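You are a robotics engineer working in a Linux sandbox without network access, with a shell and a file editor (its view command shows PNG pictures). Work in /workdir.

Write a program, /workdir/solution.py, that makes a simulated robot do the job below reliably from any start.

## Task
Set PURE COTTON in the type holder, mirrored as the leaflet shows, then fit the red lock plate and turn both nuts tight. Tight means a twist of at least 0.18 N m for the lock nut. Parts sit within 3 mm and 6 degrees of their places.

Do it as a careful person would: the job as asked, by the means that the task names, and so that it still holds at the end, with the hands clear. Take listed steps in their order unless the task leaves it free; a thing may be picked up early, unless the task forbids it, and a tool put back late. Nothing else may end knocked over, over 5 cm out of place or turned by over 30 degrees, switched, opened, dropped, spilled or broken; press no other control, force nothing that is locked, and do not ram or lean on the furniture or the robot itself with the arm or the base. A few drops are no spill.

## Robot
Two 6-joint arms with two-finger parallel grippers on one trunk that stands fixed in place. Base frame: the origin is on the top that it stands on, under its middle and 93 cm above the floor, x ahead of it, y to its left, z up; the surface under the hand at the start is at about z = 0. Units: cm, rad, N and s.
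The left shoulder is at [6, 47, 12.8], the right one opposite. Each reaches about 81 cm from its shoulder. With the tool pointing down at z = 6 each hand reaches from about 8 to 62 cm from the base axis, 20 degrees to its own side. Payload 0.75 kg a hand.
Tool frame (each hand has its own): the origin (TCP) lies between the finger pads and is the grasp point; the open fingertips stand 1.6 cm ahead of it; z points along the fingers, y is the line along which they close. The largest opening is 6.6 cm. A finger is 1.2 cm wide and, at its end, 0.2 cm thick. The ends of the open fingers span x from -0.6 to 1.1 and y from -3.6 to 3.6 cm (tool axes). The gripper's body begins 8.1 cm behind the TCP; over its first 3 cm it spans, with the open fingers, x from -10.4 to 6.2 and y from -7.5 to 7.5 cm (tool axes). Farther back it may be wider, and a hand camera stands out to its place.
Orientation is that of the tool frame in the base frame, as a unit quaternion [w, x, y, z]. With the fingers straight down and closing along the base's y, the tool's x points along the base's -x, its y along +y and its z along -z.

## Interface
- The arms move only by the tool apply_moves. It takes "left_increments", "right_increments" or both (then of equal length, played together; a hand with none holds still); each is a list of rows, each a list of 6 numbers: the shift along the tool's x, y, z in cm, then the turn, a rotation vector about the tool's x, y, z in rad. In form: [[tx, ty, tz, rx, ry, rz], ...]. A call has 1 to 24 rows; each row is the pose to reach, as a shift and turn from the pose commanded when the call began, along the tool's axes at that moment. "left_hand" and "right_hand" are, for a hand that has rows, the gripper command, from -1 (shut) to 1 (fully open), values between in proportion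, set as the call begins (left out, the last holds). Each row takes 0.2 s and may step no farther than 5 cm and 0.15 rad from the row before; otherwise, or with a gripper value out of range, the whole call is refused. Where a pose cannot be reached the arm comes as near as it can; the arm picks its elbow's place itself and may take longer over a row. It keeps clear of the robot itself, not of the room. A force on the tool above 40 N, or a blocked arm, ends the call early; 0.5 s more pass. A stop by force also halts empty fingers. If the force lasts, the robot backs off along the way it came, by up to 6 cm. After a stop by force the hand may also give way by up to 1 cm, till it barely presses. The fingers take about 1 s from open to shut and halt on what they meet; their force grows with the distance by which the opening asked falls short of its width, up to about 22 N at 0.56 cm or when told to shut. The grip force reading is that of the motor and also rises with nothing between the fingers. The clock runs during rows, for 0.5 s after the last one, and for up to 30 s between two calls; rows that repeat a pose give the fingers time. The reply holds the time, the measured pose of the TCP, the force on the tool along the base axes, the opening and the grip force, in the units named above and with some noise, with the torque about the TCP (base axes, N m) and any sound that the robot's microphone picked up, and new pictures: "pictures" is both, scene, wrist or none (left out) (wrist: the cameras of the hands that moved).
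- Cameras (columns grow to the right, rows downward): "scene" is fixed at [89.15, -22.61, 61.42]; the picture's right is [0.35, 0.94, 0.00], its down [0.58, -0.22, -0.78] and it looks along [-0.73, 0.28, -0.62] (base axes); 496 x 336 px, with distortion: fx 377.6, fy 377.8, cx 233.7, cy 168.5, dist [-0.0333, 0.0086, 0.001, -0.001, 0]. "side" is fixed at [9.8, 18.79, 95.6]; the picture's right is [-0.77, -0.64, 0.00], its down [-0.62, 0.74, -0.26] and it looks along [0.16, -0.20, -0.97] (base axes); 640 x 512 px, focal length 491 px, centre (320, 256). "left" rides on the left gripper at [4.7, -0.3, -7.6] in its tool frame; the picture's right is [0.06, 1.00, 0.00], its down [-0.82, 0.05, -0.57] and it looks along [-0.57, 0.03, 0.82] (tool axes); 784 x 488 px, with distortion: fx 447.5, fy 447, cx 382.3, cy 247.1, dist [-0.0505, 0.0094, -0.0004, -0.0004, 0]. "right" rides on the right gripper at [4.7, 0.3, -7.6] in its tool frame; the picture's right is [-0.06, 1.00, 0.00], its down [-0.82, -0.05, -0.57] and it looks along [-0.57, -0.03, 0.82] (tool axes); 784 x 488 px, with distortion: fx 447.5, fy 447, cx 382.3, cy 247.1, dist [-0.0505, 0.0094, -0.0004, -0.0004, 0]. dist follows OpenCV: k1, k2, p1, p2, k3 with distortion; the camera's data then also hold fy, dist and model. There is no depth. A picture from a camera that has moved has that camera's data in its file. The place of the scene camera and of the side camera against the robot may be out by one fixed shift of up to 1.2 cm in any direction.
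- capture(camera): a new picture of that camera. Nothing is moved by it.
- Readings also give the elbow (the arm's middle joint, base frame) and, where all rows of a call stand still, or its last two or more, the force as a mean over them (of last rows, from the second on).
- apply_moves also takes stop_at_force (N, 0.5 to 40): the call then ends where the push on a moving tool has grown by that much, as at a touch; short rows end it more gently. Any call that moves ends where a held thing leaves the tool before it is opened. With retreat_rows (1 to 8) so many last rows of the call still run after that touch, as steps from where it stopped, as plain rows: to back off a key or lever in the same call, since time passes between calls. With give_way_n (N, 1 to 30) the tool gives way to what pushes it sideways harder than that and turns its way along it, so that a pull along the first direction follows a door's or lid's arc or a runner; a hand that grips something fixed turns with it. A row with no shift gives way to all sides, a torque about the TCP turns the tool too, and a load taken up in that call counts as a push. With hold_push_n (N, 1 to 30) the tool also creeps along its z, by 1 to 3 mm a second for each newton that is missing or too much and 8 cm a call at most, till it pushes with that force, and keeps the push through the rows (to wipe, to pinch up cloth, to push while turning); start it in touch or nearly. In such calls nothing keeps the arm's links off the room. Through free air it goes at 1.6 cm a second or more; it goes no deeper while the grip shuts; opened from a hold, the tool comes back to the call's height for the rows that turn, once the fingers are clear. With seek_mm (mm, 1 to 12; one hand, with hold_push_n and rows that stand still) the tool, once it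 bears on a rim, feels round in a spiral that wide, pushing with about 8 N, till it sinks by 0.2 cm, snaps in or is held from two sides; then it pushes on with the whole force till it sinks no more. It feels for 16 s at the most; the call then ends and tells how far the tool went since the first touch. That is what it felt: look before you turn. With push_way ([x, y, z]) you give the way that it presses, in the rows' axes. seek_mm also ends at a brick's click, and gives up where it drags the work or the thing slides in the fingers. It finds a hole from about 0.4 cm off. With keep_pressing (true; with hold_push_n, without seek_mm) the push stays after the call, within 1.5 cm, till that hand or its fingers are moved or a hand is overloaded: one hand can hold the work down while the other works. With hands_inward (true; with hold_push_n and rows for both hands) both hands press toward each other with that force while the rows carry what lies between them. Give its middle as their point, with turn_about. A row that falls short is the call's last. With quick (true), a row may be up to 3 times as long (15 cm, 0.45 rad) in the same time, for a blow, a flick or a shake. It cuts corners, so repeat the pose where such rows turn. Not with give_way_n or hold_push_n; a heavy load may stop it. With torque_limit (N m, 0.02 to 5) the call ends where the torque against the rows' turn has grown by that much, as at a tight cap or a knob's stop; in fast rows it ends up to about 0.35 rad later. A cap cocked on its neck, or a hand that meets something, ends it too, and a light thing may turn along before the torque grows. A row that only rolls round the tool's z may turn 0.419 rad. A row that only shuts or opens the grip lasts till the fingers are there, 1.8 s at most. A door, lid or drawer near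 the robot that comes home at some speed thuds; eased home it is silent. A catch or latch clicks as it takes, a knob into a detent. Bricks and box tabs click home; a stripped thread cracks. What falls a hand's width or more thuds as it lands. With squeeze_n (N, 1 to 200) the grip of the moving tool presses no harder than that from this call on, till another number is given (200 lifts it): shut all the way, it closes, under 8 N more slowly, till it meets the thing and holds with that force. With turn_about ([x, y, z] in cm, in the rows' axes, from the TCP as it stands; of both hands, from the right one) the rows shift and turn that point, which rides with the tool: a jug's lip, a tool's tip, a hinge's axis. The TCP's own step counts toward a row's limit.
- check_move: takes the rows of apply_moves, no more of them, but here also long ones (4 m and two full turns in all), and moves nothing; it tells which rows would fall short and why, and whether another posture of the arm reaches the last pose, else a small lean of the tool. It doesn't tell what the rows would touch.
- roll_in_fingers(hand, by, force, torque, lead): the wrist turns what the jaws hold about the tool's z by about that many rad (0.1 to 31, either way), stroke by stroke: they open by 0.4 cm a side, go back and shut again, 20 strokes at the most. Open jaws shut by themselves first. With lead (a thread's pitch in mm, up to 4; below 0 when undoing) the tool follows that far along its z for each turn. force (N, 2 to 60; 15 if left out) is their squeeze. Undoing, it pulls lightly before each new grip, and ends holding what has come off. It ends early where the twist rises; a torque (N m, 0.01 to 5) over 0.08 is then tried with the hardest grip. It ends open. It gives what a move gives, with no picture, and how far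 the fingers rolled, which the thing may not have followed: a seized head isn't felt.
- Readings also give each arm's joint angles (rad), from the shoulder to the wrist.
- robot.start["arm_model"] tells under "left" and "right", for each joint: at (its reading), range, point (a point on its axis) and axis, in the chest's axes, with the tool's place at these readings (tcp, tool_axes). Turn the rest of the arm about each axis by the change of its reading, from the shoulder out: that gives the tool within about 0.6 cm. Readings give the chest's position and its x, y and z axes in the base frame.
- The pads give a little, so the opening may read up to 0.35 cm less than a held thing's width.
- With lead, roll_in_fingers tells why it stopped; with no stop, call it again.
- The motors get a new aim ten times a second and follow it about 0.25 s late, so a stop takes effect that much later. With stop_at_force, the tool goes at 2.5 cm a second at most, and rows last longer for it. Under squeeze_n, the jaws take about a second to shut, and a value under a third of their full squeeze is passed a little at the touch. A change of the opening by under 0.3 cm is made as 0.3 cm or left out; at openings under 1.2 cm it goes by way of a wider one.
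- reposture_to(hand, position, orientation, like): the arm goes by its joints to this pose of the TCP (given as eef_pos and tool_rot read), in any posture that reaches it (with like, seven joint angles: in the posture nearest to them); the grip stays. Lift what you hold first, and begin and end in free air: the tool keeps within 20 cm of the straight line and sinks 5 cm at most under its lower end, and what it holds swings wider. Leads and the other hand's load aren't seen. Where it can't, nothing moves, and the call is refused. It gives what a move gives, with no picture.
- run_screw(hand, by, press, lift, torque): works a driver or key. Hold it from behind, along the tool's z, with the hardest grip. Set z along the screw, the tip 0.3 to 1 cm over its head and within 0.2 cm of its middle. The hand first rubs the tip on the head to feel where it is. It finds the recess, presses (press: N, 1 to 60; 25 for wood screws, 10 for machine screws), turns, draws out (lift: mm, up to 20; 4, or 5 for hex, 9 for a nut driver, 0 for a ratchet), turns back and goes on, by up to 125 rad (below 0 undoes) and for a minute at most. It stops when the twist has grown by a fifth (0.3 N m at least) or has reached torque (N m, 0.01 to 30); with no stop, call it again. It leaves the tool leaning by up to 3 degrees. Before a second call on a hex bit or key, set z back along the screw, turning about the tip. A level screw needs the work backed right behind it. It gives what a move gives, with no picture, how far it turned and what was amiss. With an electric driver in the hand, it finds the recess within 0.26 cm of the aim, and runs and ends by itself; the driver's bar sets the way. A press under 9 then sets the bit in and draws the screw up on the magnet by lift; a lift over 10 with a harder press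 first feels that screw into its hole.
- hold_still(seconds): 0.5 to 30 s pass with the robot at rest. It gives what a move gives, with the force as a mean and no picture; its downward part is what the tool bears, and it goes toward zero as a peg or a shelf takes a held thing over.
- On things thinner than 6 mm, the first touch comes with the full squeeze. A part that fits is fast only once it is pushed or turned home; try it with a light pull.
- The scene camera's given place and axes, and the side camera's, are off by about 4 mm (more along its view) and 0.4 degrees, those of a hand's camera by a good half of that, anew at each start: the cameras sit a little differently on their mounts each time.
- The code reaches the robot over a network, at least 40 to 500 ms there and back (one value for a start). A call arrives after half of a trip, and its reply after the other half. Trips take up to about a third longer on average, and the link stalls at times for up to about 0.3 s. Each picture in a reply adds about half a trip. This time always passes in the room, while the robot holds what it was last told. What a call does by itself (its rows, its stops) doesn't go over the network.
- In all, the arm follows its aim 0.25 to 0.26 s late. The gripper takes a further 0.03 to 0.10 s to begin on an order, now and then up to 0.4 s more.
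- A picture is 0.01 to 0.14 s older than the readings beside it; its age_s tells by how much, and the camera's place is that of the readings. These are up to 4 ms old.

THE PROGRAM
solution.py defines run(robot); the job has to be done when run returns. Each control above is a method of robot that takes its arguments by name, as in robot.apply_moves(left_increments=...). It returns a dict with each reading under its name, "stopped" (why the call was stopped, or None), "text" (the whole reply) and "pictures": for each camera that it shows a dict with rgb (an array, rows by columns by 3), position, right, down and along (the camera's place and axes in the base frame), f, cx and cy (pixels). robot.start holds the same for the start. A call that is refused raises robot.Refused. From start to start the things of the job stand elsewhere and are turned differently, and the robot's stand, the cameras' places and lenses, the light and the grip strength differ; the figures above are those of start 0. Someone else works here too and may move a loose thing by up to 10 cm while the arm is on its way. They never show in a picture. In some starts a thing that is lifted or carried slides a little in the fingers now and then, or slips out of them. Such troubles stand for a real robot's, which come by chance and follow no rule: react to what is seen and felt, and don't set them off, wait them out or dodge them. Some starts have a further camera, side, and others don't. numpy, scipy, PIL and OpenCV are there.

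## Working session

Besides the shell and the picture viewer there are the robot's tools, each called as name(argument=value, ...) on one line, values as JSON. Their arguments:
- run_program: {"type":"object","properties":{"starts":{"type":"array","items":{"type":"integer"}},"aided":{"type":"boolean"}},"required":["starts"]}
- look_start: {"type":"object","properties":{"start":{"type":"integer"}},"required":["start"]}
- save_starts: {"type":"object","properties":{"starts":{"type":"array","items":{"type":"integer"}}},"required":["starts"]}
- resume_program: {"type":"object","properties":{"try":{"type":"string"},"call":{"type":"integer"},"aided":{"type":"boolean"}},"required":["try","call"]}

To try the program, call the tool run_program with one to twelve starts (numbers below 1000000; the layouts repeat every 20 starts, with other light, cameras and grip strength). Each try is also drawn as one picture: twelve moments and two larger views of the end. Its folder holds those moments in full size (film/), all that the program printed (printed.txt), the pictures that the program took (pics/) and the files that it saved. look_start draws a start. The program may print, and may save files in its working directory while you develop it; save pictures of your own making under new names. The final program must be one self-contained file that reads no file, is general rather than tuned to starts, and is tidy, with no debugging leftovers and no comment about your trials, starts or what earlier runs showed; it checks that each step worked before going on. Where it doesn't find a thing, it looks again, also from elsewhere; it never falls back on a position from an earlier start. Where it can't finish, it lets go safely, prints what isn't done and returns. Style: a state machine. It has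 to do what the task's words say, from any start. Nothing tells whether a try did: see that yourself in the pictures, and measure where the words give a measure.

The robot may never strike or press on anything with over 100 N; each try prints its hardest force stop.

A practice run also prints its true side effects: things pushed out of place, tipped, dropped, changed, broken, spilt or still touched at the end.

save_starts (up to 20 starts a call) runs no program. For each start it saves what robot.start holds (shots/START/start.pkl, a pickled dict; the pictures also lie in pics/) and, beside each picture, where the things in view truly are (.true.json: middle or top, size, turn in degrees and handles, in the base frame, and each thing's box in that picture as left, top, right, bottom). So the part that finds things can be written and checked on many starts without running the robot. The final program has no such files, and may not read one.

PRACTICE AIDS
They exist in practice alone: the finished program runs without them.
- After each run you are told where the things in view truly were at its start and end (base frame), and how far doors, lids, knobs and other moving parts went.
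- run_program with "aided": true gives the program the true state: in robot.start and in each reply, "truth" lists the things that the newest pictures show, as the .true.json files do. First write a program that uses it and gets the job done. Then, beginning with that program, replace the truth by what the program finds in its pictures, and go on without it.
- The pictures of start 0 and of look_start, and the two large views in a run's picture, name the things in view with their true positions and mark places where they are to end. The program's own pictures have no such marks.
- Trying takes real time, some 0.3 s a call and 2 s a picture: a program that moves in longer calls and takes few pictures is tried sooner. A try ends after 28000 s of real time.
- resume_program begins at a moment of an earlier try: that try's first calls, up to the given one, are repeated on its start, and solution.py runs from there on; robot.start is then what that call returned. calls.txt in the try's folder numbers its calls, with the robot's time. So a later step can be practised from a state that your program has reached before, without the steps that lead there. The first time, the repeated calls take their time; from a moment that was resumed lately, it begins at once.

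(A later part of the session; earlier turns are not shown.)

```bash
cd /workdir && cat src/d_find.py
```

```text
# ---------------------------------------------------------------- finding things in pictures

class Part:
    """A loose part. It is not `sure` while only a patch of its colour has been seen."""

    def __init__(self, kind, T, sure=True, distance=0.):
        self.kind, self.pose, self.sure, self.distance = kind, T, sure, distance

    @property
    def centre(self):
        return apply(self.pose, self.kind.middle)

    @property
    def hull(self):
        return apply(self.pose, self.kind.hull)

    @property
    def upright(self):
        return self.sure and self.kind.fitting > 0 and tilt_of(self.pose) < 6 * DEG


GROUND = np.arange(0, 70, 0.25), np.arange(-42, 42, 0.25)
GROUND_POINTS = np.stack(np.meshgrid(*GROUND, [0.]), -1)[:, :, 0]


def beyond_mat(mat, points):
    """How far points lie outside the mat's edge; negative on the mat."""
    return box_distance(apply(inv(mat), points)[..., :2], -MAT_SIZE / 2, MAT_SIZE / 2)


def best_rectangle(evidence, size, yaws, z):
    """The rectangle on the ground with most evidence inside and least around it: (score, pose)."""
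    steps = np.arange(-int(2 * norm(size)) - 6, int(2 * norm(size)) + 7) / 4
    spots = np.stack(np.meshgrid(steps, steps), -1)
    best = -1, None
    for yaw in yaws:
        outside = box_distance(spots @ rot(Z * yaw)[:2, :2], -size / 2, size / 2)
        kernel = np.clip(-4 * outside, -1, 1) * (outside < 1.5)
        score = cv2.filter2D(evidence.astype(np.float32), -1, kernel / abs(kernel).sum(), borderType=cv2.BORDER_CONSTANT)
        at = np.unravel_index(score.argmax(), score.shape)
        if score[at] > best[0]:
            best = score[at], flat_pose(*GROUND_POINTS[at][:2], z, yaw)
    return best


def find_mat(views):
    green, seen = np.moveaxis([view.rectify(view.green, shift(0, 0, MAT_TOP), *GROUND) for view in views], 1, 0)
    share = (green * seen).sum(0) / np.maximum(seen.sum(0), 1)
    evidence = (np.minimum(3 * share, 1.5) - 0.5) * seen.any(0)
    score, mat = best_rectangle(evidence, MAT_SIZE, np.arange(-12, 13) * DEG, 0)
    return mat if score > 0.25 else None


def find_holder(view, mat):
    """The holder's rough pose, which may be half a turn out, as the grey rectangle on the mat."""
    evidence = np.where(view.green, -1., np.where(view.brass | view.red, 0.4, 1))
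    evidence, seen = view.rectify(evidence, shift(0, 0, MAT_TOP + FLOOR), *GROUND)
    on_mat = np.clip(-beyond_mat(mat, GROUND_POINTS) / 2, 0, 1)
    evidence = np.where(evidence > 0, evidence * on_mat, 2 * evidence) * seen
    score, holder = best_rectangle(evidence, HOLDER_SIZE + 0.6, np.arange(0, 180, 3) * DEG, MAT_TOP)
    return holder if score > 0.5 else None


class Glyphs:
    """Every type's face in every turn, to be matched with pictures of a plane at ten pixels a cm."""
    HALF = 13

    def __init__(self):
        steps = np.arange(-self.HALF, self.HALF + 1) / 10
        spots = np.stack(np.meshgrid(steps, steps), -1)
        self.entries = [(kind, yaw) for kind in TYPES.values() for yaw in np.arange(0, kind.period - 0.01, 7.5 * DEG)]
        masks, faces = [], []
        for kind, yaw in self.entries:
            own = spots @ rot(Z * yaw)[:2, :2]
            mask = (abs(own) < kind.size[:2] / 2 - 0.05).all(-1)
            face = cv2.remap(cv2.GaussianBlur(kind.glyph, (0, 0), 2.5), np.float32(own * 40 + 59.5), None, cv2.INTER_LINEAR)
            masks.append(mask.ravel() / np.sqrt(mask.sum()))
            faces.append(unit(((face - face[mask].mean()) * mask).ravel()))
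        self.masks, self.faces = np.float32(masks).T, np.float32(faces).T

    def read(self, view, plane, half_extent):
        """Faces that lie in the plane this near to its origin, best first: (score, kind, the type's pose)."""
        xs, ys = (np.arange(-count, count + 1) / 10 for count in np.int32(np.multiply(half_extent, 10)) + self.HALF)
        grey = cv2.GaussianBlur(view.grey, (0, 0), view.scale(plane[:3, 3]) / 30)
        (grey, seen), (brass, _) = (view.rectify(image, plane, xs, ys) for image in (grey, view.yellow > 0.2))
        whole = cv2.erode(np.uint8(seen), cv2.getStructuringElement(cv2.MORPH_ELLIPSE, (19, 19))) > 0
        spots = np.argwhere(((cv2.blur(brass, (13, 13)) > 0.85) & whole)[self.HALF:-self.HALF, self.HALF:-self.HALF])
        if not len(spots):
            return []
        windows = np.lib.stride_tricks.sliding_window_view(grey - grey.mean(), (2 * self.HALF + 1,) * 2)
        patches = windows[spots[:, 0], spots[:, 1]].reshape(len(spots), -1)
        contrast = patches ** 2 @ np.float32(self.masks > 0) - (patches @ self.masks) ** 2
        scores = patches @ self.faces / np.sqrt(np.maximum(contrast, 0) + 3000)
        best, found = scores.max(1), []
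        while best.max() > 0.55:
            at = best.argmax()
            kind, yaw = self.entries[scores[at].argmax()]
            row, column = spots[at] + self.HALF
            found.append((best[at], kind, plane @ flat_pose(xs[column], ys[row], -TYPE_HEIGHT, yaw)))
            best[norm(spots - spots[at]) < 15] = 0
        return found


GLYPHS = Glyphs()
ON_LEVEL = np.array([0.4, 0.4, 0.1, 0.01, 0.01, 0.12])


def fitted(view, kind, T, spread=ON_LEVEL, reaches=(6, 4, 3, 2), cover=()):
    body = Body(kind.shape, T, spread)
    fit(view, [body], reaches, cover)
    return body


def filled(view, kind, T):
    """How much of the part's silhouette has its colour; nothing if too little of it is in sight."""
    shadow = view.shadow(apply(T, kind.hull))
    seen = shadow & view.clear
    return (view.red if kind is PLATE else view.yellow > 0.25)[seen].mean() if seen.sum() > 0.75 * shadow.sum() else 0


def patches_of(view, mask):
    """The mask's connected patches that could be parts: (own mask, middle pixel, area in square cm)."""
    mask = cv2.morphologyEx(np.uint8(mask & view.clear), cv2.MORPH_OPEN, np.ones((3, 3)))
    count, labels, stats, middles = cv2.connectedComponentsWithStats(mask)
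    for k in range(1, count):
        area = stats[k, cv2.CC_STAT_AREA] / view.scale(view.on_plane(middles[k], MAT_TOP + 1)[0]) ** 2
        if 2 < area < 90 and stats[k, cv2.CC_STAT_AREA] > 150:
            patch = labels == k
            if ((view.yellow > 0.6) | view.red)[patch].mean() > 0.2:
                yield patch, middles[k], area


def resting_point(view, pixel, mat, height):
    """The point that a pixel shows, taking it to be this high over the mat or the table."""
    point = view.on_plane(pixel, MAT_TOP + height)[0]
    return point if beyond_mat(mat, point) < 0 else view.on_plane(pixel, height)[0]


def within_bounds(mat, point):
    own = apply(inv(mat), point)[:2]
    return (own > -MAT_SIZE / 2 - (12, 8)).all() and (own < MAT_SIZE / 2 + (3, 12)).all()


def find_types(view, mat, patch):
    footprint = view.on_plane(np.argwhere(patch)[::5, ::-1], MAT_TOP + TYPE_HEIGHT)
    low, high = footprint.min(0), footprint.max(0)
    for _, kind, T in GLYPHS.read(view, shift(*(low + high) / 2), np.clip((high - low)[:2] / 2 - 0.4, 0.2, 6)):
        if beyond_mat(mat, T[:3, 3]) < 0.3:
            options = [T, T @ pose(rot(Z * np.pi / 2))] if kind is TYPES['diamond'] else [T]
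            body = max((fitted(view, kind, option, reaches=(3, 2, 2)) for option in options), key=lambda b: b.score)
            if body.score > 0.5 and filled(view, kind, body.pose) > 0.85:
                yield Part(kind, body.pose)


def find_flat(view, mat, kind, patch, middle):
    """The nut or the plate if that, lying flat, is what the patch shows."""
    point = resting_point(view, middle, mat, kind.middle[2])
    starts = [shift(*point - kind.middle)]
    if kind is PLATE:
        _, sides, angle = cv2.minAreaRect(np.float32(view.on_plane(np.argwhere(patch)[::3, ::-1], point[2])[:, :2]))
        yaw = angle * DEG + (sides[0] > sides[1]) * np.pi / 2
        starts = [starts[0] @ pose(rot(Z * (yaw + turn))) for turn in (0, np.pi)]
    spread = ON_LEVEL * (1, 1, 1, 1, 1, kind is PLATE)
    body = max((fitted(view, kind, T, spread, (10, 6, 3, 2)) for T in starts), key=lambda b: b.score)
    shadow = view.shadow(apply(body.pose, kind.hull)) & view.clear
    if body.score > 0.5 and filled(view, kind, body.pose) > 0.85 and (shadow & patch).sum() > 0.8 * (shadow | patch).sum():
        return Part(kind, body.pose)


def uncovered(view, parts):
    """The pixels that none of these parts fills."""
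    free = np.ones(view.clear.shape, bool)
    for part in parts:
        free &= ~view.shadow(part.hull, 1 + 0.22 * view.scale(part.centre))
    return free


def find_parts(view, mat, known):
    """The parts in the picture besides the known ones; what does not lie as usual comes back unsure."""
    def patches(mask):
        return [p for p in patches_of(view, mask) if within_bounds(mat, view.on_plane(p[1], 1.1)[0])]

    free = uncovered(view, known)
    found = [part for patch, _, _ in patches(view.brass & free) for part in find_types(view, mat, patch)]
    for kind, vague, mask, least in ((NUT, BLOCK, view.brass & uncovered(view, found), 2.5), (PLATE, PLATE, view.red, 10)):
        for patch, middle, area in patches(mask & free):
            if area > least:
                rough = shift(*resting_point(view, middle, mat, vague.middle[2]) - vague.middle)
                found.append(find_flat(view, mat, kind, patch, middle) or Part(vague, rough, sure=False))
    for part in found:
        part.distance = norm(part.centre - view.pose[:3, 3])
    return found


class Outline:
    """How far a patch reaches in each direction of a picture, and where nothing cuts it off."""
    WAYS = np.array(arc(0, 0, 1, 1, 0, 360)[:-1])

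    def __init__(self, view, patch, free):
        points = np.argwhere(patch)[:, ::-1]
        along = points @ self.WAYS.T
        beyond = np.clip(np.int32(points[along.argmax(0)] + 4 * self.WAYS), 0, view.size - 1)
        self.view, self.reach, self.middle = view, along.max(0) + 0.3, points.mean(0)
        self.whole = (free & view.clear)[beyond[:, 1], beyond[:, 0]]

    def miss(self, points, slip=(0, 0)):
        """By how many cm the silhouette of the points (or of arrays of them) reaches farther than this."""
        reach = ((self.view.project(points) + slip) @ self.WAYS.T).max(-2)
        return (reach - self.reach) * self.whole / self.view.scale(points.reshape(-1, 3).mean(0))


def outline_at(view, point, colour, known):
    """The outline of the patch of that colour that is nearest to a point, if there is one near it."""
    free = uncovered(view, known)
    aim = view.project(point)
    patch, middle, _ = min(patches_of(view, colour & free), key=lambda p: norm(p[1] - aim), default=(None, aim + 1e4, 0))
    return Outline(view, patch, free) if norm(middle - aim) < 2.5 * view.scale(point) else None


def meeting_point(outlines):
    """The point nearest to the lines of sight through the outlines' middles."""
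    eyes = np.array([o.view.pose[:3, 3] for o in outlines])
    rays = unit(np.array([o.view.on_plane(o.middle, 0)[0] for o in outlines]) - eyes)
    across = np.eye(3) - rays[:, :, None] * rays[:, None]
    return np.linalg.lstsq(across.sum(0), np.einsum('nij,nj->i', across, eyes), rcond=None)[0]


def fit_outlines(kind, outlines):
    """The part that best fills the outlines, and its mean miss in cm. A block's size is fitted too."""
    centre, hull = meeting_point(outlines), kind.hull - kind.middle
    starts = pose(Rotation.random(1500, random_state=1).as_matrix(), centre)
    cost = sum(o.miss(carry(starts, hull)).var(-1) for o in outlines)

    def misses(x, start):
        points = apply(start @ twist_to_pose(x[:6]), hull * (1 + x[6:9] * (kind is BLOCK)))
        slips = x[9:].reshape(-1, 2)
        return np.concatenate([o.miss(points, slip) / 0.05 for o, slip in zip(outlines, slips)] + [x[6:9] / 0.06, x[9:] / 2])

    results = [(least_squares(misses, np.zeros(9 + 2 * len(outlines)), args=(start,), loss='soft_l1', diff_step=None,
                              x_scale='jac', max_nfev=25), start) for start in starts[np.argsort(cost)[:8]]]
    result, start = min(results, key=lambda r: r[0].cost)
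    if kind is BLOCK:
        kind = block_kind(kind.size * (1 + result.x[6:9]))
    miss = 0.05 * abs(result.fun[:24 * len(outlines)]).sum() / max(sum(o.whole.sum() for o in outlines), 1)
    return Part(kind, start @ twist_to_pose(result.x[:6]) @ shift(*-kind.middle)), miss


def levelled(part, within=9 * DEG):
    """The part with the axis that is nearly upright made quite upright, if it has one."""
    axes = np.vstack([part.pose[:3, :3].T, -part.pose[:3, :3].T])
    up = axes[axes[:, 2].argmax()]
    if up[2] > np.cos(within):
        part.pose = pose(turn_between(up, Z) @ part.pose[:3, :3], part.centre) @ shift(*-part.kind.middle)
    return part


def read_block(block, views, outward):
    """The type that a block is, if a view shows its face.

    Else it stays a block, whose face is taken to be on the side that was seen worst.
    """
    faces, guesses = [], []
    for k, sign in itertools.product(range(3), (1, -1)):
        normal, along = sign * np.eye(3)[k], np.eye(3)[k - 1]
        size = np.roll(block.kind.size, 1 - k)[[0, 2, 1]]
        plane = block.pose @ pose(np.c_[along, np.cross(normal, along), normal], block.kind.middle + normal * size[2] / 2)
        slants = [angle_between(plane[:3, 2], view.pose[:3, 3] - plane[:3, 3]) for view in views]
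        likely = (min(slants) > 68 * DEG) + 0.5 * (plane[2, 2] > -0.8) + 0.2 * plane[:3, 2] @ outward
        guesses.append((likely, Part(block_kind(size), plane @ shift(0, 0, -size[2]))))
        for view, slant in zip(views, slants):
            for score, kind, T in GLYPHS.read(view, plane @ shift(0, 0, 0.08), (0.4, 0.4))[:1] if slant < 72 * DEG else []:
                askew = wrap(yaw_of(inv(plane) @ T), np.pi / 2)
                if score > 0.68 and abs(askew) < 17 * DEG:
                    faces.append((score, Part(kind, T @ pose(rot(-Z * askew)))))
    return max(faces or guesses, key=lambda option: option[0])[1]


def identify(vague, outlines, outward):
    """What part, lying in any way, these outlines from different sides show; None if it is none."""
    part, miss = min((fit_outlines(kind, outlines) for kind in ([PLATE] if vague is PLATE else [BLOCK, NUT])), key=lambda r: r[1])
    views = [o.view for o in outlines]
    if miss > 0.11:
        return None
    if part.kind in (NUT, PLATE):
        flips = [pose(rot(axis * np.pi), part.kind.middle) @ shift(*-part.kind.middle) for axis in (0 * X, X, Y, Z)]
        options = [part.pose @ flip for flip in flips if (part.pose @ flip)[2, 2] >= 0]
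        spread = np.array([0.2, 0.2, 0.2, 0.03, 0.03, 0.03])
        part.pose = max(options, key=lambda T: sum(fitted(view, part.kind, T, spread).score for view in views))
        return levelled(part)
    return read_block(levelled(part), views, outward) if 1.35 < part.kind.size.min() < part.kind.size.max() < 2.65 else None


def searched(view, part, spread, reach):
    """The best fit of a part that may have been shifted over its level by some pixels."""
    bodies = []
    for camera in [view.pose] + camera_guesses(view, [Body(part.kind.shape, part.pose)], reach):
        moved = apply(view.pose @ inv(camera), part.centre)
        bodies.append(fitted(view, part.kind, shift(*view.on_plane(view.project(moved), part.centre[2])[0] - part.centre) @ part.pose, spread))
    return max(bodies, key=lambda body: body.score)
```

```bash
cd /workdir && cat src/e_arm.py
```

```text
# ---------------------------------------------------------------- the arms

def turns(axis, angles):
    """Rotations about one of the coordinate axes, for an array of angles."""
    angles = np.asarray(angles, float)
    out = np.zeros(angles.shape + (3, 3))
    i, j = (axis + 1) % 3, (axis + 2) % 3
    out[..., axis, axis] = 1
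    out[..., i, i] = out[..., j, j] = np.cos(angles)
    out[..., j, i] = np.sin(angles)
    out[..., i, j] = -out[..., j, i]
    return out


class Kinematics:
    """Closed-form kinematics of one arm; the left arm is the mirror image of the right."""
    JOINTS = [0, 1, 3, 4, 5, 6]
    TOOL_AXES = np.array([[0, 0, 1.], [0, 1, 0], [-1, 0, 0]])

    def __init__(self, side, start):
        model = start['arm_model'][side]
        points = np.array(model['point'])
        self.mirror = np.diag([1, -1 if side == 'left' else 1, 1, 1.])
        self.shoulder = points[1] + start['chest position']
        upper = points[3] - points[1]
        self.upper, self.fore, self.hand = norm(upper), norm(points[5] - points[3]), norm(model['tcp'] - points[5])
        reach = turns(2, model['at'][0]).T @ self.mirror[:3, :3] @ upper
        self.crank = np.arctan2(reach[0], reach[2]) - model['at'][1]
        self.limits = np.array(model['range'])[self.JOINTS]

    def forward(self, q):
        q = np.moveaxis(q, -1, 0)
        upper = turns(2, q[0]) @ turns(1, q[1] + self.crank)
        fore = turns(2, q[0]) @ turns(1, q[1] + q[2] - np.pi / 2)
        tool = fore @ turns(0, q[3]) @ turns(1, q[4]) @ turns(0, q[5]) @ self.TOOL_AXES
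        place = upper[..., 2] * self.upper + fore[..., 0] * self.fore + tool[..., 2] * self.hand
        return shift(*self.shoulder) @ self.mirror @ pose(tool, place) @ self.mirror

    def inverse(self, T):
        """Joint angles for one pose or an array of poses, and by how much the arm is short of stretched."""
        T = self.mirror @ shift(*-self.shoulder) @ T @ self.mirror
        wrist = T[..., :3, 3] - self.hand * T[..., :3, 2]
        swing, distance = np.arctan2(wrist[..., 1], wrist[..., 0]), norm(wrist)
        bend = np.arccos(np.clip((distance ** 2 - self.upper ** 2 - self.fore ** 2) / (2 * self.upper * self.fore), -1, 1))
        lift = (np.arctan2(norm(wrist[..., :2]), wrist[..., 2]) - self.crank
                - np.arctan2(self.fore * np.sin(bend), self.upper + self.fore * np.cos(bend)))
        fore = turns(2, swing) @ turns(1, lift + bend + self.crank - np.pi / 2)
        M = np.swapaxes(fore, -1, -2) @ T[..., :3, :3] @ self.TOOL_AXES.T
        q = np.stack([swing, lift, bend + self.crank, np.arctan2(M[..., 1, 0], -M[..., 2, 0]),
                      np.arccos(np.clip(M[..., 0, 0], -1, 1)), np.arctan2(M[..., 0, 1], M[..., 0, 2])], -1)
        return q, self.upper + self.fore - distance


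class Calibration:
    """Kalman filter over each arm's joint offsets and camera mount, and the holder's place on the mat."""
    PER_ARM = np.array([0.012, 0.015, 0.02, 0.05, 0.05, 0.05, 0.25, 0.25, 0.25, 0.005, 0.005, 0.005])
    PLAY = np.array([0.08, 0.08, 0.09, 0.007, 0.007, 0.005])

    def __init__(self):
        self.mean = np.zeros(27)
        self.covariance = np.diag(np.r_[self.PER_ARM, self.PER_ARM, 3, 3, 0.2] ** 2)

    def holder(self, mean=None):
        x, y, yaw = (self.mean if mean is None else mean)[24:]
        return flat_pose(x, y, MAT_TOP, yaw)

    def put_holder(self, T, spread):
        self.mean[24:] = T[0, 3], T[1, 3], yaw_of(T)
        self.covariance[24:] = self.covariance[:, 24:] = 0
        self.loosen_holder(spread)

    def loosen_holder(self, spread):
        self.covariance[24:, 24:] += np.diag(np.array([spread, spread, spread / 10]) ** 2)

    def linearise(self, predict):
        """A predicted pose, and how it changes (along its own axes) with the filter's state."""
        base = predict(self.mean)
        back = inv(base)
        J = np.zeros((6, len(self.mean)))
        for k in range(len(self.mean)):
            D = (back @ predict(self.mean + 1e-5 * (np.arange(len(self.mean)) == k))) / 1e-5
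            J[:, k] = D[0, 3], D[1, 3], D[2, 3], D[2, 1], D[0, 2], D[1, 0]
        return base, J

    def doubt(self, predict):
        """The covariance of a predicted pose."""
        J = self.linearise(predict)[1]
        return J @ self.covariance @ J.T + np.diag(self.PLAY ** 2)

    def update(self, predict, measured, info, play, gate=40):
        """Take in a measured pose unless it is too far from the predicted one."""
        noise = np.linalg.inv(info + np.diag([0.1] * 3 + [10] * 3)) + np.diag(np.square(play))
        before = self.mean.copy()
        for _ in range(2):
            predicted, J = self.linearise(predict)
            miss = pose_to_twist(inv(predicted) @ measured) + J @ (self.mean - before)
            total = J @ self.covariance @ J.T + noise
            if miss @ np.linalg.solve(total, miss) > gate:
                self.mean = before
                return False
            gain = self.covariance @ J.T @ np.linalg.inv(total)
            self.mean = before + gain @ miss
        self.covariance = self.covariance - gain @ total @ gain.T
        return True


class Trouble(Exception):
    """A step did not go as it should."""


class Arm:
    """One arm. Poses given to and returned by it are true ones, as far as the calibration knows.

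    `load` is the part that it holds, with its pose in the tool frame.
    """
    FULL_GAP = 6.6

    def __init__(self, side, link, calibration):
        self.side, self.link, self.calibration = side, link, calibration
        self.kinematics = Kinematics(side, link.reading)
        self.first = 0 if side == 'left' else 12
        self.command = self.read_pose()
        self.load = self.open_view = None
        self.calibrated, self.surveyed = False, 0

    def read(self, name):
        return self.link.reading[f'{self.side}_{name}']

    def read_pose(self):
        w, x, y, z = self.read('tool_rot')
        return pose(Rotation.from_quat([x, y, z, w]).as_matrix(), self.read('eef_pos'))

    @property
    def joints(self):
        return self.kinematics.inverse(self.command)[0]

    @property
    def offsets(self):
        return self.calibration.mean[self.first:self.first + 6]

    @property
    def gap(self):
        return self.read('finger_gap')

    def mount(self, mean=None):
        mean = self.calibration.mean if mean is None else mean
        return CAMERA_MOUNT[self.side] @ twist_to_pose(mean[self.first + 6:self.first + 12])

    def tool_model(self):
        """The tool's present true pose as a function of the calibration's state."""
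        q = self.kinematics.inverse(self.read_pose())[0]
        return lambda mean: self.kinematics.forward(q + mean[self.first:self.first + 6])

    @property
    def tool(self):
        return self.tool_model()(self.calibration.mean)

    @property
    def carried(self):
        return Part(self.load.kind, self.tool @ self.load.pose)

    def joints_for(self, T):
        return self.kinematics.inverse(T)[0] - self.offsets

    def can_reach(self, T, slack=1.0):
        q, left = self.kinematics.inverse(T)
        q = q - self.offsets
        low, high = self.kinematics.limits.T
        return (left > slack) & (q > low + 0.13).all(-1) & (q < high - 0.13).all(-1) & (q[..., 4] > 0.3) & (abs(q[..., 3]) < 1.7)

    def effort(self, T):
        """Roughly the seconds that it takes to get to a pose."""
        return (abs(self.joints_for(T) - self.joints) * (2.5, 2.5, 2, 1.4, 1.4, 1.4)).max(-1)

    def path(self, stations, step):
        """Commanded poses that take the joints through these stations in steps that a row can make."""
        out = []
        for a, b in zip(stations, stations[1:]):
            for count in range(1, 200):
                poses = self.kinematics.forward(np.linspace(a, b, count + 1))
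                steps = inv(poses[:-1]) @ poses[1:]
                if norm(steps[:, :3, 3]).max() <= step and norm(rotvec(steps[:, :3, :3])).max() <= 0.14:
                    break
            out += list(poses[1:])
        return out

    def play(self, poses, opening=None, **options):
        """Send commanded poses (as they would be read); returns why the arm stopped early, if it did."""
        if opening is not None:
            options[f'{self.side}_hand'] = float(np.clip(2 * opening / self.FULL_GAP - 1, -1, 1))
        stopped = None
        for first in range(0, len(poses), 24):
            batch = poses[first:first + 24]
            options[f'{self.side}_increments'] = [pose_to_twist(inv(self.command) @ T).tolist() for T in batch]
            reply = self.link.call('apply_moves', **options)
            stopped = reply['stopped'] or ('out of reach' if 'out of reach' in reply['text'] else None)
            self.command = self.read_pose() if stopped else batch[-1]
            if stopped:
                break
        if self.load and self.gap < 1.2:
            raise Trouble(f'the {self.load.kind.name} slipped out of the {self.side} hand')
        return stopped

    def follow(self, stations, step=4., **options):
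        poses = self.path([self.joints] + list(stations), step)
        stopped = self.play(poses + poses[-1:], **options)
        if stopped:
            raise Trouble(f'the {self.side} arm was stopped: {stopped}')

    def nudge(self, target, step=0.5, **options):
        """Move the command by as much as the tool is off the target, but never upward.

        The shoulder sticks when it has to turn back, and the elbow then throws the tool sideways.
        """
        here, there = self.read_pose(), self.kinematics.forward(self.joints_for(target))
        by = there[:3, 3] - here[:3, 3]
        by[2] = min(by[2], 0)
        goal = pose(there[:3, :3] @ here[:3, :3].T @ self.command[:3, :3], self.command[:3, 3] + by)
        self.follow([self.kinematics.inverse(goal)[0]], step, **options)

    def lift(self, by, **options):
        """Go straight along `by`, first putting the command as far ahead of the tool as it was behind."""
        here = self.read_pose()
        lag = (here[:3, 3] - self.command[:3, 3]) * (here[2, 3] > self.command[2, 3])
        first = shift(*lag * (1, 1, 2)) @ self.command
        self.follow(self.kinematics.inverse(np.array([first, shift(*by) @ first]))[0], 2., **options)

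    def roll(self, by, rate, sink=0., **options):
        """Turn the last joint alone, at `rate` a row."""
        shares = np.linspace(0, 1, int(np.ceil(abs(by) / rate)) + 1)[1:]
        poses = [self.command @ pose(rot(Z * by * share), Z * sink * share) for share in shares]
        return self.play(poses + poses[-1:], **options)

    def grip(self, opening, rows=3):
        self.play([self.command] * rows, opening)

    def look(self):
        """A picture from the hand's camera, with its calibrated pose and the fingers masked out."""
        view = View(self.link.robot.capture(camera=self.side)['pictures'][self.side])
        tool = self.tool_model()
        view.camera_model = lambda mean: tool(mean) @ self.mount(mean)
        view.pose = view.camera_model(self.calibration.mean)
        self.hide_fingers(view)
        return view

    def hide_fingers(self, view):
        for solid in FINGER_SOLIDS:
            for points in on_fingers(solid, self.gap):
                view.clear &= ~view.shadow(apply(view.pose @ inv(self.mount()), points), 4)

    def would_show(self, tools, points):
        """For each tool pose and each point, whether a type there would be seen well enough to be read."""
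        cameras = tools @ self.mount()
        pixels = self.open_view.pixels(carry(inv(cameras), points))
        rays = cameras[:, None, :3, 3] - points
        return self.open_view.sees(pixels) & (norm(rays) < 36) & (angle_between(rays, Z) < 42 * DEG)

    def calibrate_mount(self, picture):
        """Find where the camera sits from the outline of the open fingers."""
        view = View(picture)
        fingers = Body(Shape([line for lines in on_fingers(FINGER_EDGES, self.gap) for line in lines], spacing=0.15), np.eye(4))
        view.pose = self.mount()
        self.open_view = View(picture)
        self.hide_fingers(self.open_view)
        self.open_view.clear = cv2.distanceTransform(np.uint8(self.open_view.clear), cv2.DIST_L2, 3) > 32
        doubt = np.diag(self.calibration.PER_ARM[6:] ** 2)
        best = 0, None, None
        for offset in np.vstack([np.zeros(3), corners((-0.22,) * 3, (0.22,) * 3)]):
            mount, info = fit(view, [fingers], (20, 12, 7, 4, 2), doubt=doubt, start=view.pose @ shift(*offset))
            if fingers.score > best[0]:
                best = fingers.score, mount, info
        return best[0] > 0.7 and self.calibration.update(self.mount, best[1], best[2], [0.02, 0.02, 0.03, 0.002, 0.002, 0.002])


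class Link:
    """The robot and its newest readings."""

    def __init__(self, robot):
        self.robot, self.reading = robot, robot.start

    def call(self, name, **arguments):
        self.reading = getattr(self.robot, name)(**arguments)
        return self.reading
```

```bash
cd /workdir && cat src/f_bench.py src/g_plan.py
```

```text
# ---------------------------------------------------------------- what lies where

class Place:
    """Where a part belongs, in the holder's frame.

    `entry` is how high above it the part begins to be guided, `after` the places to be filled first,
    and `neighbour` the type that this one stands against.
    """

    def __init__(self, kind, T, entry, after=(), neighbour=None):
        self.kind, self.pose, self.entry, self.after, self.neighbour = kind, T, entry, list(after), neighbour
        self.filled = self.tight = False


def list_places():
    places = []
    for names, side in ROWS:
        x, row = WALL_X, []
        for name in names:
            width = TYPES[name].size[0]
            row.append(Place(TYPES[name], shift(x + width / 2, side * ROW_Y, FLOOR), RAIL - FLOOR, row, row[-1] if row else None))
            x += width
        places += row
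    plate = Place(PLATE, shift(STUD_X - PLATE_HOLE_X, 0, FLOOR), STUD_TOP - FLOOR, places)
    top = FLOOR + PLATE.size[2]
    return places + [plate] + [Place(NUT, shift(STUD_X, side * STUD_Y, top), STUD_TOP - top, [plate]) for side in (1, -1)]


class Terrain:
    """Heights of everything on the table, for keeping the hand clear of it."""
    CELL, LOW, COUNT = 0.25, np.array([-20., -70.]), np.array([440, 560])

    def __init__(self, mat, solids):
        spots = np.stack(np.meshgrid(*(low + self.CELL * np.arange(count) for low, count in zip(self.LOW, self.COUNT)), [0.]), -1)[:, :, 0]
        x, y, _ = np.moveaxis(apply(inv(mat), spots), -1, 0)
        far, left, right = x - MAT_SIZE[0] / 2, y - MAT_SIZE[1] / 2, -y - MAT_SIZE[1] / 2
        self.height = np.float32(np.maximum.reduce([
            MAT_TOP * (beyond_mat(mat, spots) < 0),
            np.clip(2 * (far - 3.6), 0, 40),                    # the leaflet
            10.5 * (left > 2.2) * (far > -11),                  # the stack of paper
            3.6 * (right > 4.8), 6.6 * (right > 6.4),           # the tools beside the mat
            6 * (norm(spots) < 5), 99 * (norm(spots) < 2.5)]))  # the robot's trunk
        for points in solids:
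            mask = np.zeros(self.height.shape, np.uint8)
            cv2.fillConvexPoly(mask, cv2.convexHull(np.int32(np.round((points[:, :2] - self.LOW) / self.CELL * 16))), 1, cv2.LINE_8, 4)
            np.maximum(self.height, mask * np.float32(points[:, 2].max()), out=self.height)
        self._widened = {}

    def over(self, points, margin):
        """How high points are over the highest thing within a margin of them."""
        if margin not in self._widened:
            size = 2 * int(margin / self.CELL) + 1
            self._widened[margin] = cv2.dilate(self.height, cv2.getStructuringElement(cv2.MORPH_ELLIPSE, (size, size)))
        at = np.clip(np.round((points[..., :2] - self.LOW) / self.CELL), 0, self.COUNT - 1).astype(int)
        return points[..., 2] - self._widened[margin][at[..., 1], at[..., 0]]

    def hand_fits(self, tools, gaps, fingers=FINGER_POINTS):
        """Whether the hand has room at these poses, to work between things."""
        fingers = np.vstack([points for gap in gaps for points in on_fingers(fingers, gap)])
        return (self.over(carry(tools, BODY_POINTS), 1).min(-1) > 0.8) & (self.over(carry(tools, fingers), 0.25).min(-1) > 0.1)

    def headroom(self, tools, gap, load=None):
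        """How high the hand and its load pass over things."""
        points = np.vstack([BODY_POINTS, *on_fingers(FINGER_POINTS, gap)] + ([load.hull] if load else []))
        return self.over(carry(tools, points), 1.5).min(-1)


class Bench:
    """The mat, the holder with its places, and the loose parts."""

    def __init__(self, mat, calibration):
        self.mat, self.calibration = mat, calibration
        self.places, self.parts, self.foreign = list_places(), [], []
        self.holder_known = False

    @property
    def holder(self):
        return self.calibration.holder()

    def set_parts(self, holder=None):
        holder = self.holder if holder is None else holder
        return [Part(place.kind, holder @ place.pose) for place in self.places if place.filled]

    def open_places(self):
        return [place for place in self.places if not place.filled and all(other.filled for other in place.after)]

    def on_holder(self, part):
        inside = box_distance(apply(inv(self.holder), part.centre)[:2], -HOLDER_SIZE / 2, HOLDER_SIZE / 2) < 0.3
        return inside and part.centre[2] > MAT_TOP + FLOOR * 0.8

    def terrain(self, without=None):
        solids = [part.hull for part in self.parts + self.foreign + self.set_parts() if part is not without]
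        if self.holder_known:
            studs = [((STUD_X - 0.4, y - 0.4, 0), (STUD_X + 0.4, y + 0.4, STUD_TOP)) for y in (STUD_Y, -STUD_Y)]
            solids += [apply(self.holder, corners(*box)) for box in HOLDER.boxes + studs]
        return Terrain(self.mat, solids)

    def observe(self, view, known=None):
        """Bring the list of loose parts up to date with a picture."""
        known = self.set_parts() if known is None else known
        seen = find_parts(view, self.mat, known)
        free = uncovered(view, known) & view.clear

        def same(old, new):
            apart = norm(view.project(old.centre) - view.project(new.centre)) / view.scale(old.centre)
            return (old.kind is PLATE) == (new.kind is PLATE) and apart < (5 if old.kind is PLATE else 1.7)

        seen = [new for new in seen if new.sure or not any(same(old, new) for old in self.foreign)]
        for old in list(self.parts):
            matches = [new for new in seen if same(old, new)]
            if any(new.sure > old.sure or (new.sure == old.sure and new.distance < old.distance + 2) for new in matches):
                self.parts.remove(old)
            elif matches:
                seen = [new for new in seen if new not in matches]
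            elif view.sees(view.project(old.hull)).all():
                shadow = view.shadow(old.hull)
                if free[shadow].all() and (view.brass | view.red)[shadow].mean() < 0.15:
                    self.parts.remove(old)
        self.parts += seen


# ---------------------------------------------------------------- choosing grips and viewpoints

DOWN = np.diag([-1., 1, -1])
ATTITUDES = np.array([rot(Z * yaw) @ DOWN @ rot(Y * pitch) @ rot(X * lean)
                      for yaw, pitch, lean in grid(range(0, 360, 15), range(-24, 49, 12), range(-30, 31, 15)) * DEG])
APPROACH = shift(0, 0, -5)

# `tool` is the hand's pose in the part's frame before it shuts, `hold` the part's in the hand's afterward.
Grip = collections.namedtuple('Grip', 'arm part tool hold opening fitting cost')
# `spot` is where the part is let go: in the holder's frame if it goes to a `place`, else in the base frame.
Plan = collections.namedtuple('Plan', 'grip place spot cost')


def viewpoints(arm, terrain, targets, distance):
    """Tool poses in which the camera has one of the targets in free sight, and its lines of sight."""
    mount = arm.mount()
    ray = mount[:3, :3] @ unit(np.array([0, -0.26, 1]))
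    tools = pose(ATTITUDES, np.reshape(targets, (-1, 1, 3)) - ATTITUDES @ (mount[:3, 3] + ray * distance)).reshape(-1, 4, 4)
    tools = tools[arm.can_reach(tools)]
    sight = carry(tools, mount[:3, 3] + np.outer(np.linspace(0, distance - 5, 8), ray))
    tools = tools[(terrain.headroom(tools, arm.FULL_GAP, arm.load) > 2.5) & (terrain.over(sight, 0).min(-1) > 0)]
    return tools, tools[:, :3, :3] @ ray


def grips_of(bench, arms, part):
    """All ways to take hold of a part that are in reach and leave the hand room."""
    terrain, kind, grips = bench.terrain(without=part), part.kind, []
    depth = kind.depth if part.upright else max(kind.depth, 0.3 * (kind is not PLATE))
    for (k, axis), sign in itertools.product(enumerate(kind.closings), (1, -1)):
        y = part.pose[:3, :3] @ axis * sign
        if abs(y[2]) > 0.5:
            continue
        down, width = unit(y * y[2] - Z), np.ptp(kind.hull @ axis)
        pitch, skew = (grid(range(-40, 41, 10), [0] if kind in (NUT, PLATE) else [0, -20, 20]) * DEG).T
        z = Rotation.from_rotvec(np.outer(pitch, y)).apply(down)
        tips = part.centre + np.outer(depth - 0.53 * abs(np.sin(pitch)), down)
        square = pose(np.stack([np.cross(y, z), y + 0 * z, z], -1), tips) @ shift(*-TIP)
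        tools = pose(Rotation.from_rotvec(np.outer(skew, down)).as_matrix() @ square[:, :3, :3], tips) @ shift(*-TIP)
        costs = 3 * abs(pitch) + 4 * pitch ** 2 + 15 * abs(skew)
        for arm in arms:
            left = arm.can_reach(tools) & arm.can_reach(tools @ APPROACH, 0.3)
            for room, dearer in ((2., 0), (1.1, 3)):
                opening = min(width + room, arm.FULL_GAP)
                fits = left & terrain.hand_fits(tools, (width + 0.5, opening)) & terrain.hand_fits(tools @ shift(0, 0, -2), [opening])
                grips += [Grip(arm, part, inv(part.pose) @ tools[n], inv(square[n]) @ part.pose, opening,
                               part.upright and k < kind.fitting and not skew[n], costs[n] + dearer + 0.5 * arm.effort(tools[n]))
                          for n in np.flatnonzero(fits)]
                left &= ~fits & (skew == 0)
    return grips


def plan_fit(bench, grips, place):
    """The cheapest of these grips with which the part goes straight to its place."""
    plans = []
    for arm in {grip.arm for grip in grips if grip.fitting}:
        options = [(grip, place.pose @ turn) for grip in grips if grip.fitting and grip.arm is arm for turn in place.kind.turns]
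        tools = bench.holder @ np.array([spot for _, spot in options]) @ inv(np.array([grip.hold for grip, _ in options]))
        good = arm.can_reach(tools, 1.5) & arm.can_reach(shift(0, 0, 6) @ tools, 0.2)
        good &= bench.terrain().hand_fits(tools, [3], FINGER_POINTS[FINGER_POINTS[:, 2] < -1])
        costs = np.array([grip.cost for grip, _ in options]) + 0.3 * arm.effort(tools) + 3 * (~arm.can_reach(tools, 3))
        plans += [Plan(options[n][0], place, options[n][1], costs[n]) for n in np.flatnonzero(good)]
    return min(plans, key=lambda plan: plan.cost, default=None)


def ways_to_rest(part):
    """Attitudes for putting a part down: (as it is let go, as it comes to rest, cost).

    A part that is let go within 20 degrees of standing on a side falls onto that side.
    """
    R = part.pose[:3, :3]
    sides = [side for side in np.vstack([np.eye(3), -np.eye(3)]) if side[2] == 0]
    if part.kind is NUT:
        sides = [unit(R[2] * (1, 1, 0))]
    ups = [(Z, 0)] if R[2, 2] > -0.5 else []
    if R[2, 2] < 0.5:
        ups += [(side, 20) for side in sides if (R @ side)[2] > 0.5 or R[2, 2] <= -0.5]
    for up, cost in ups:
        turn = rotvec(turn_between(R @ up, Z))
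        for short in (0, 10 * DEG, 20 * DEG):
            if not short or short < norm(turn) - 20 * DEG:
                yield rot(turn - short * unit(turn)) @ R, rot(turn) @ R, cost + 8 * short


def can_go_on(bench, arms, part):
    """Whether a part that lay so could be set, or if it lies on its side, be stood up."""
    grips = grips_of(bench, arms, part)
    if part.upright:
        return plan_fit(bench, grips, next(p for p in bench.places if p.kind is part.kind and not p.filled)) is not None
    return tilt_of(part.pose) < 0.2 or any(grip.tool[2, 2] < -0.55 for grip in grips)


def plan_put(bench, arms, grips):
    """A grip and a free spot on the mat where the part lies better for what has to come next."""
    if not grips:
        return None
    part = grips[0].part
    terrain, kind = bench.terrain(without=part), part.kind
    radius = norm(kind.size[:2]) / 2
    spots = apply(bench.mat, grid(np.arange(-16, 16.1, 1.5), np.arange(-22.5, 23, 1.5), [MAT_TOP]))
    spots = spots[(terrain.over(spots, radius + 1.6) > -0.1) & (beyond_mat(bench.mat, spots) < -radius - 0.8)]
    nearness = 0.15 * norm(spots[:, :2] - (27, 0)) + 0.05 * norm(spots - part.centre)
    spots, nearness = spots[np.argsort(nearness)[:70]], np.sort(nearness)[:70]
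    yaws = turns(2, np.arange(0, 360, 20) * DEG)
    options = [(grip.cost + cost, grip, let_go, rest) for grip in grips for let_go, rest, cost in ways_to_rest(part)
               if (let_go @ grip.hold[:3, :3].T)[2, 2] < -np.cos(46 * DEG)]
    checks = 0
    for cost, grip, let_go, rest in sorted(options, key=lambda option: option[0])[:60]:
        def lying(R):
            lowest = ((kind.hull - kind.middle) @ R.T)[:, 2].min()
            return (pose(yaws @ R, spots[:, None] - Z * lowest) @ shift(*-kind.middle)).reshape(-1, 4, 4)

        tools = lying(let_go) @ inv(grip.hold)
        good = grip.arm.can_reach(tools, 2) & grip.arm.can_reach(shift(0, 0, 6) @ tools)
        good[good] = terrain.hand_fits(tools[good], (2.5, grip.opening))
        costs = np.repeat(nearness, len(yaws)) + 0.3 * grip.arm.effort(tools) + np.where(good, 0, np.inf)
        for _ in range(6):
            n = costs.argmin()
            if np.isinf(costs[n]) or checks > 60:
                break
            checks += 1
            there, part.pose = part.pose, lying(rest)[n]
            better = can_go_on(bench, arms, part)
            part.pose = there
            if better:
                return Plan(grip, None, lying(let_go)[n], cost + costs[n])
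            costs[n % len(yaws)::len(yaws)] += 5
            costs[n - n % len(yaws):][:len(yaws)] += 1
```

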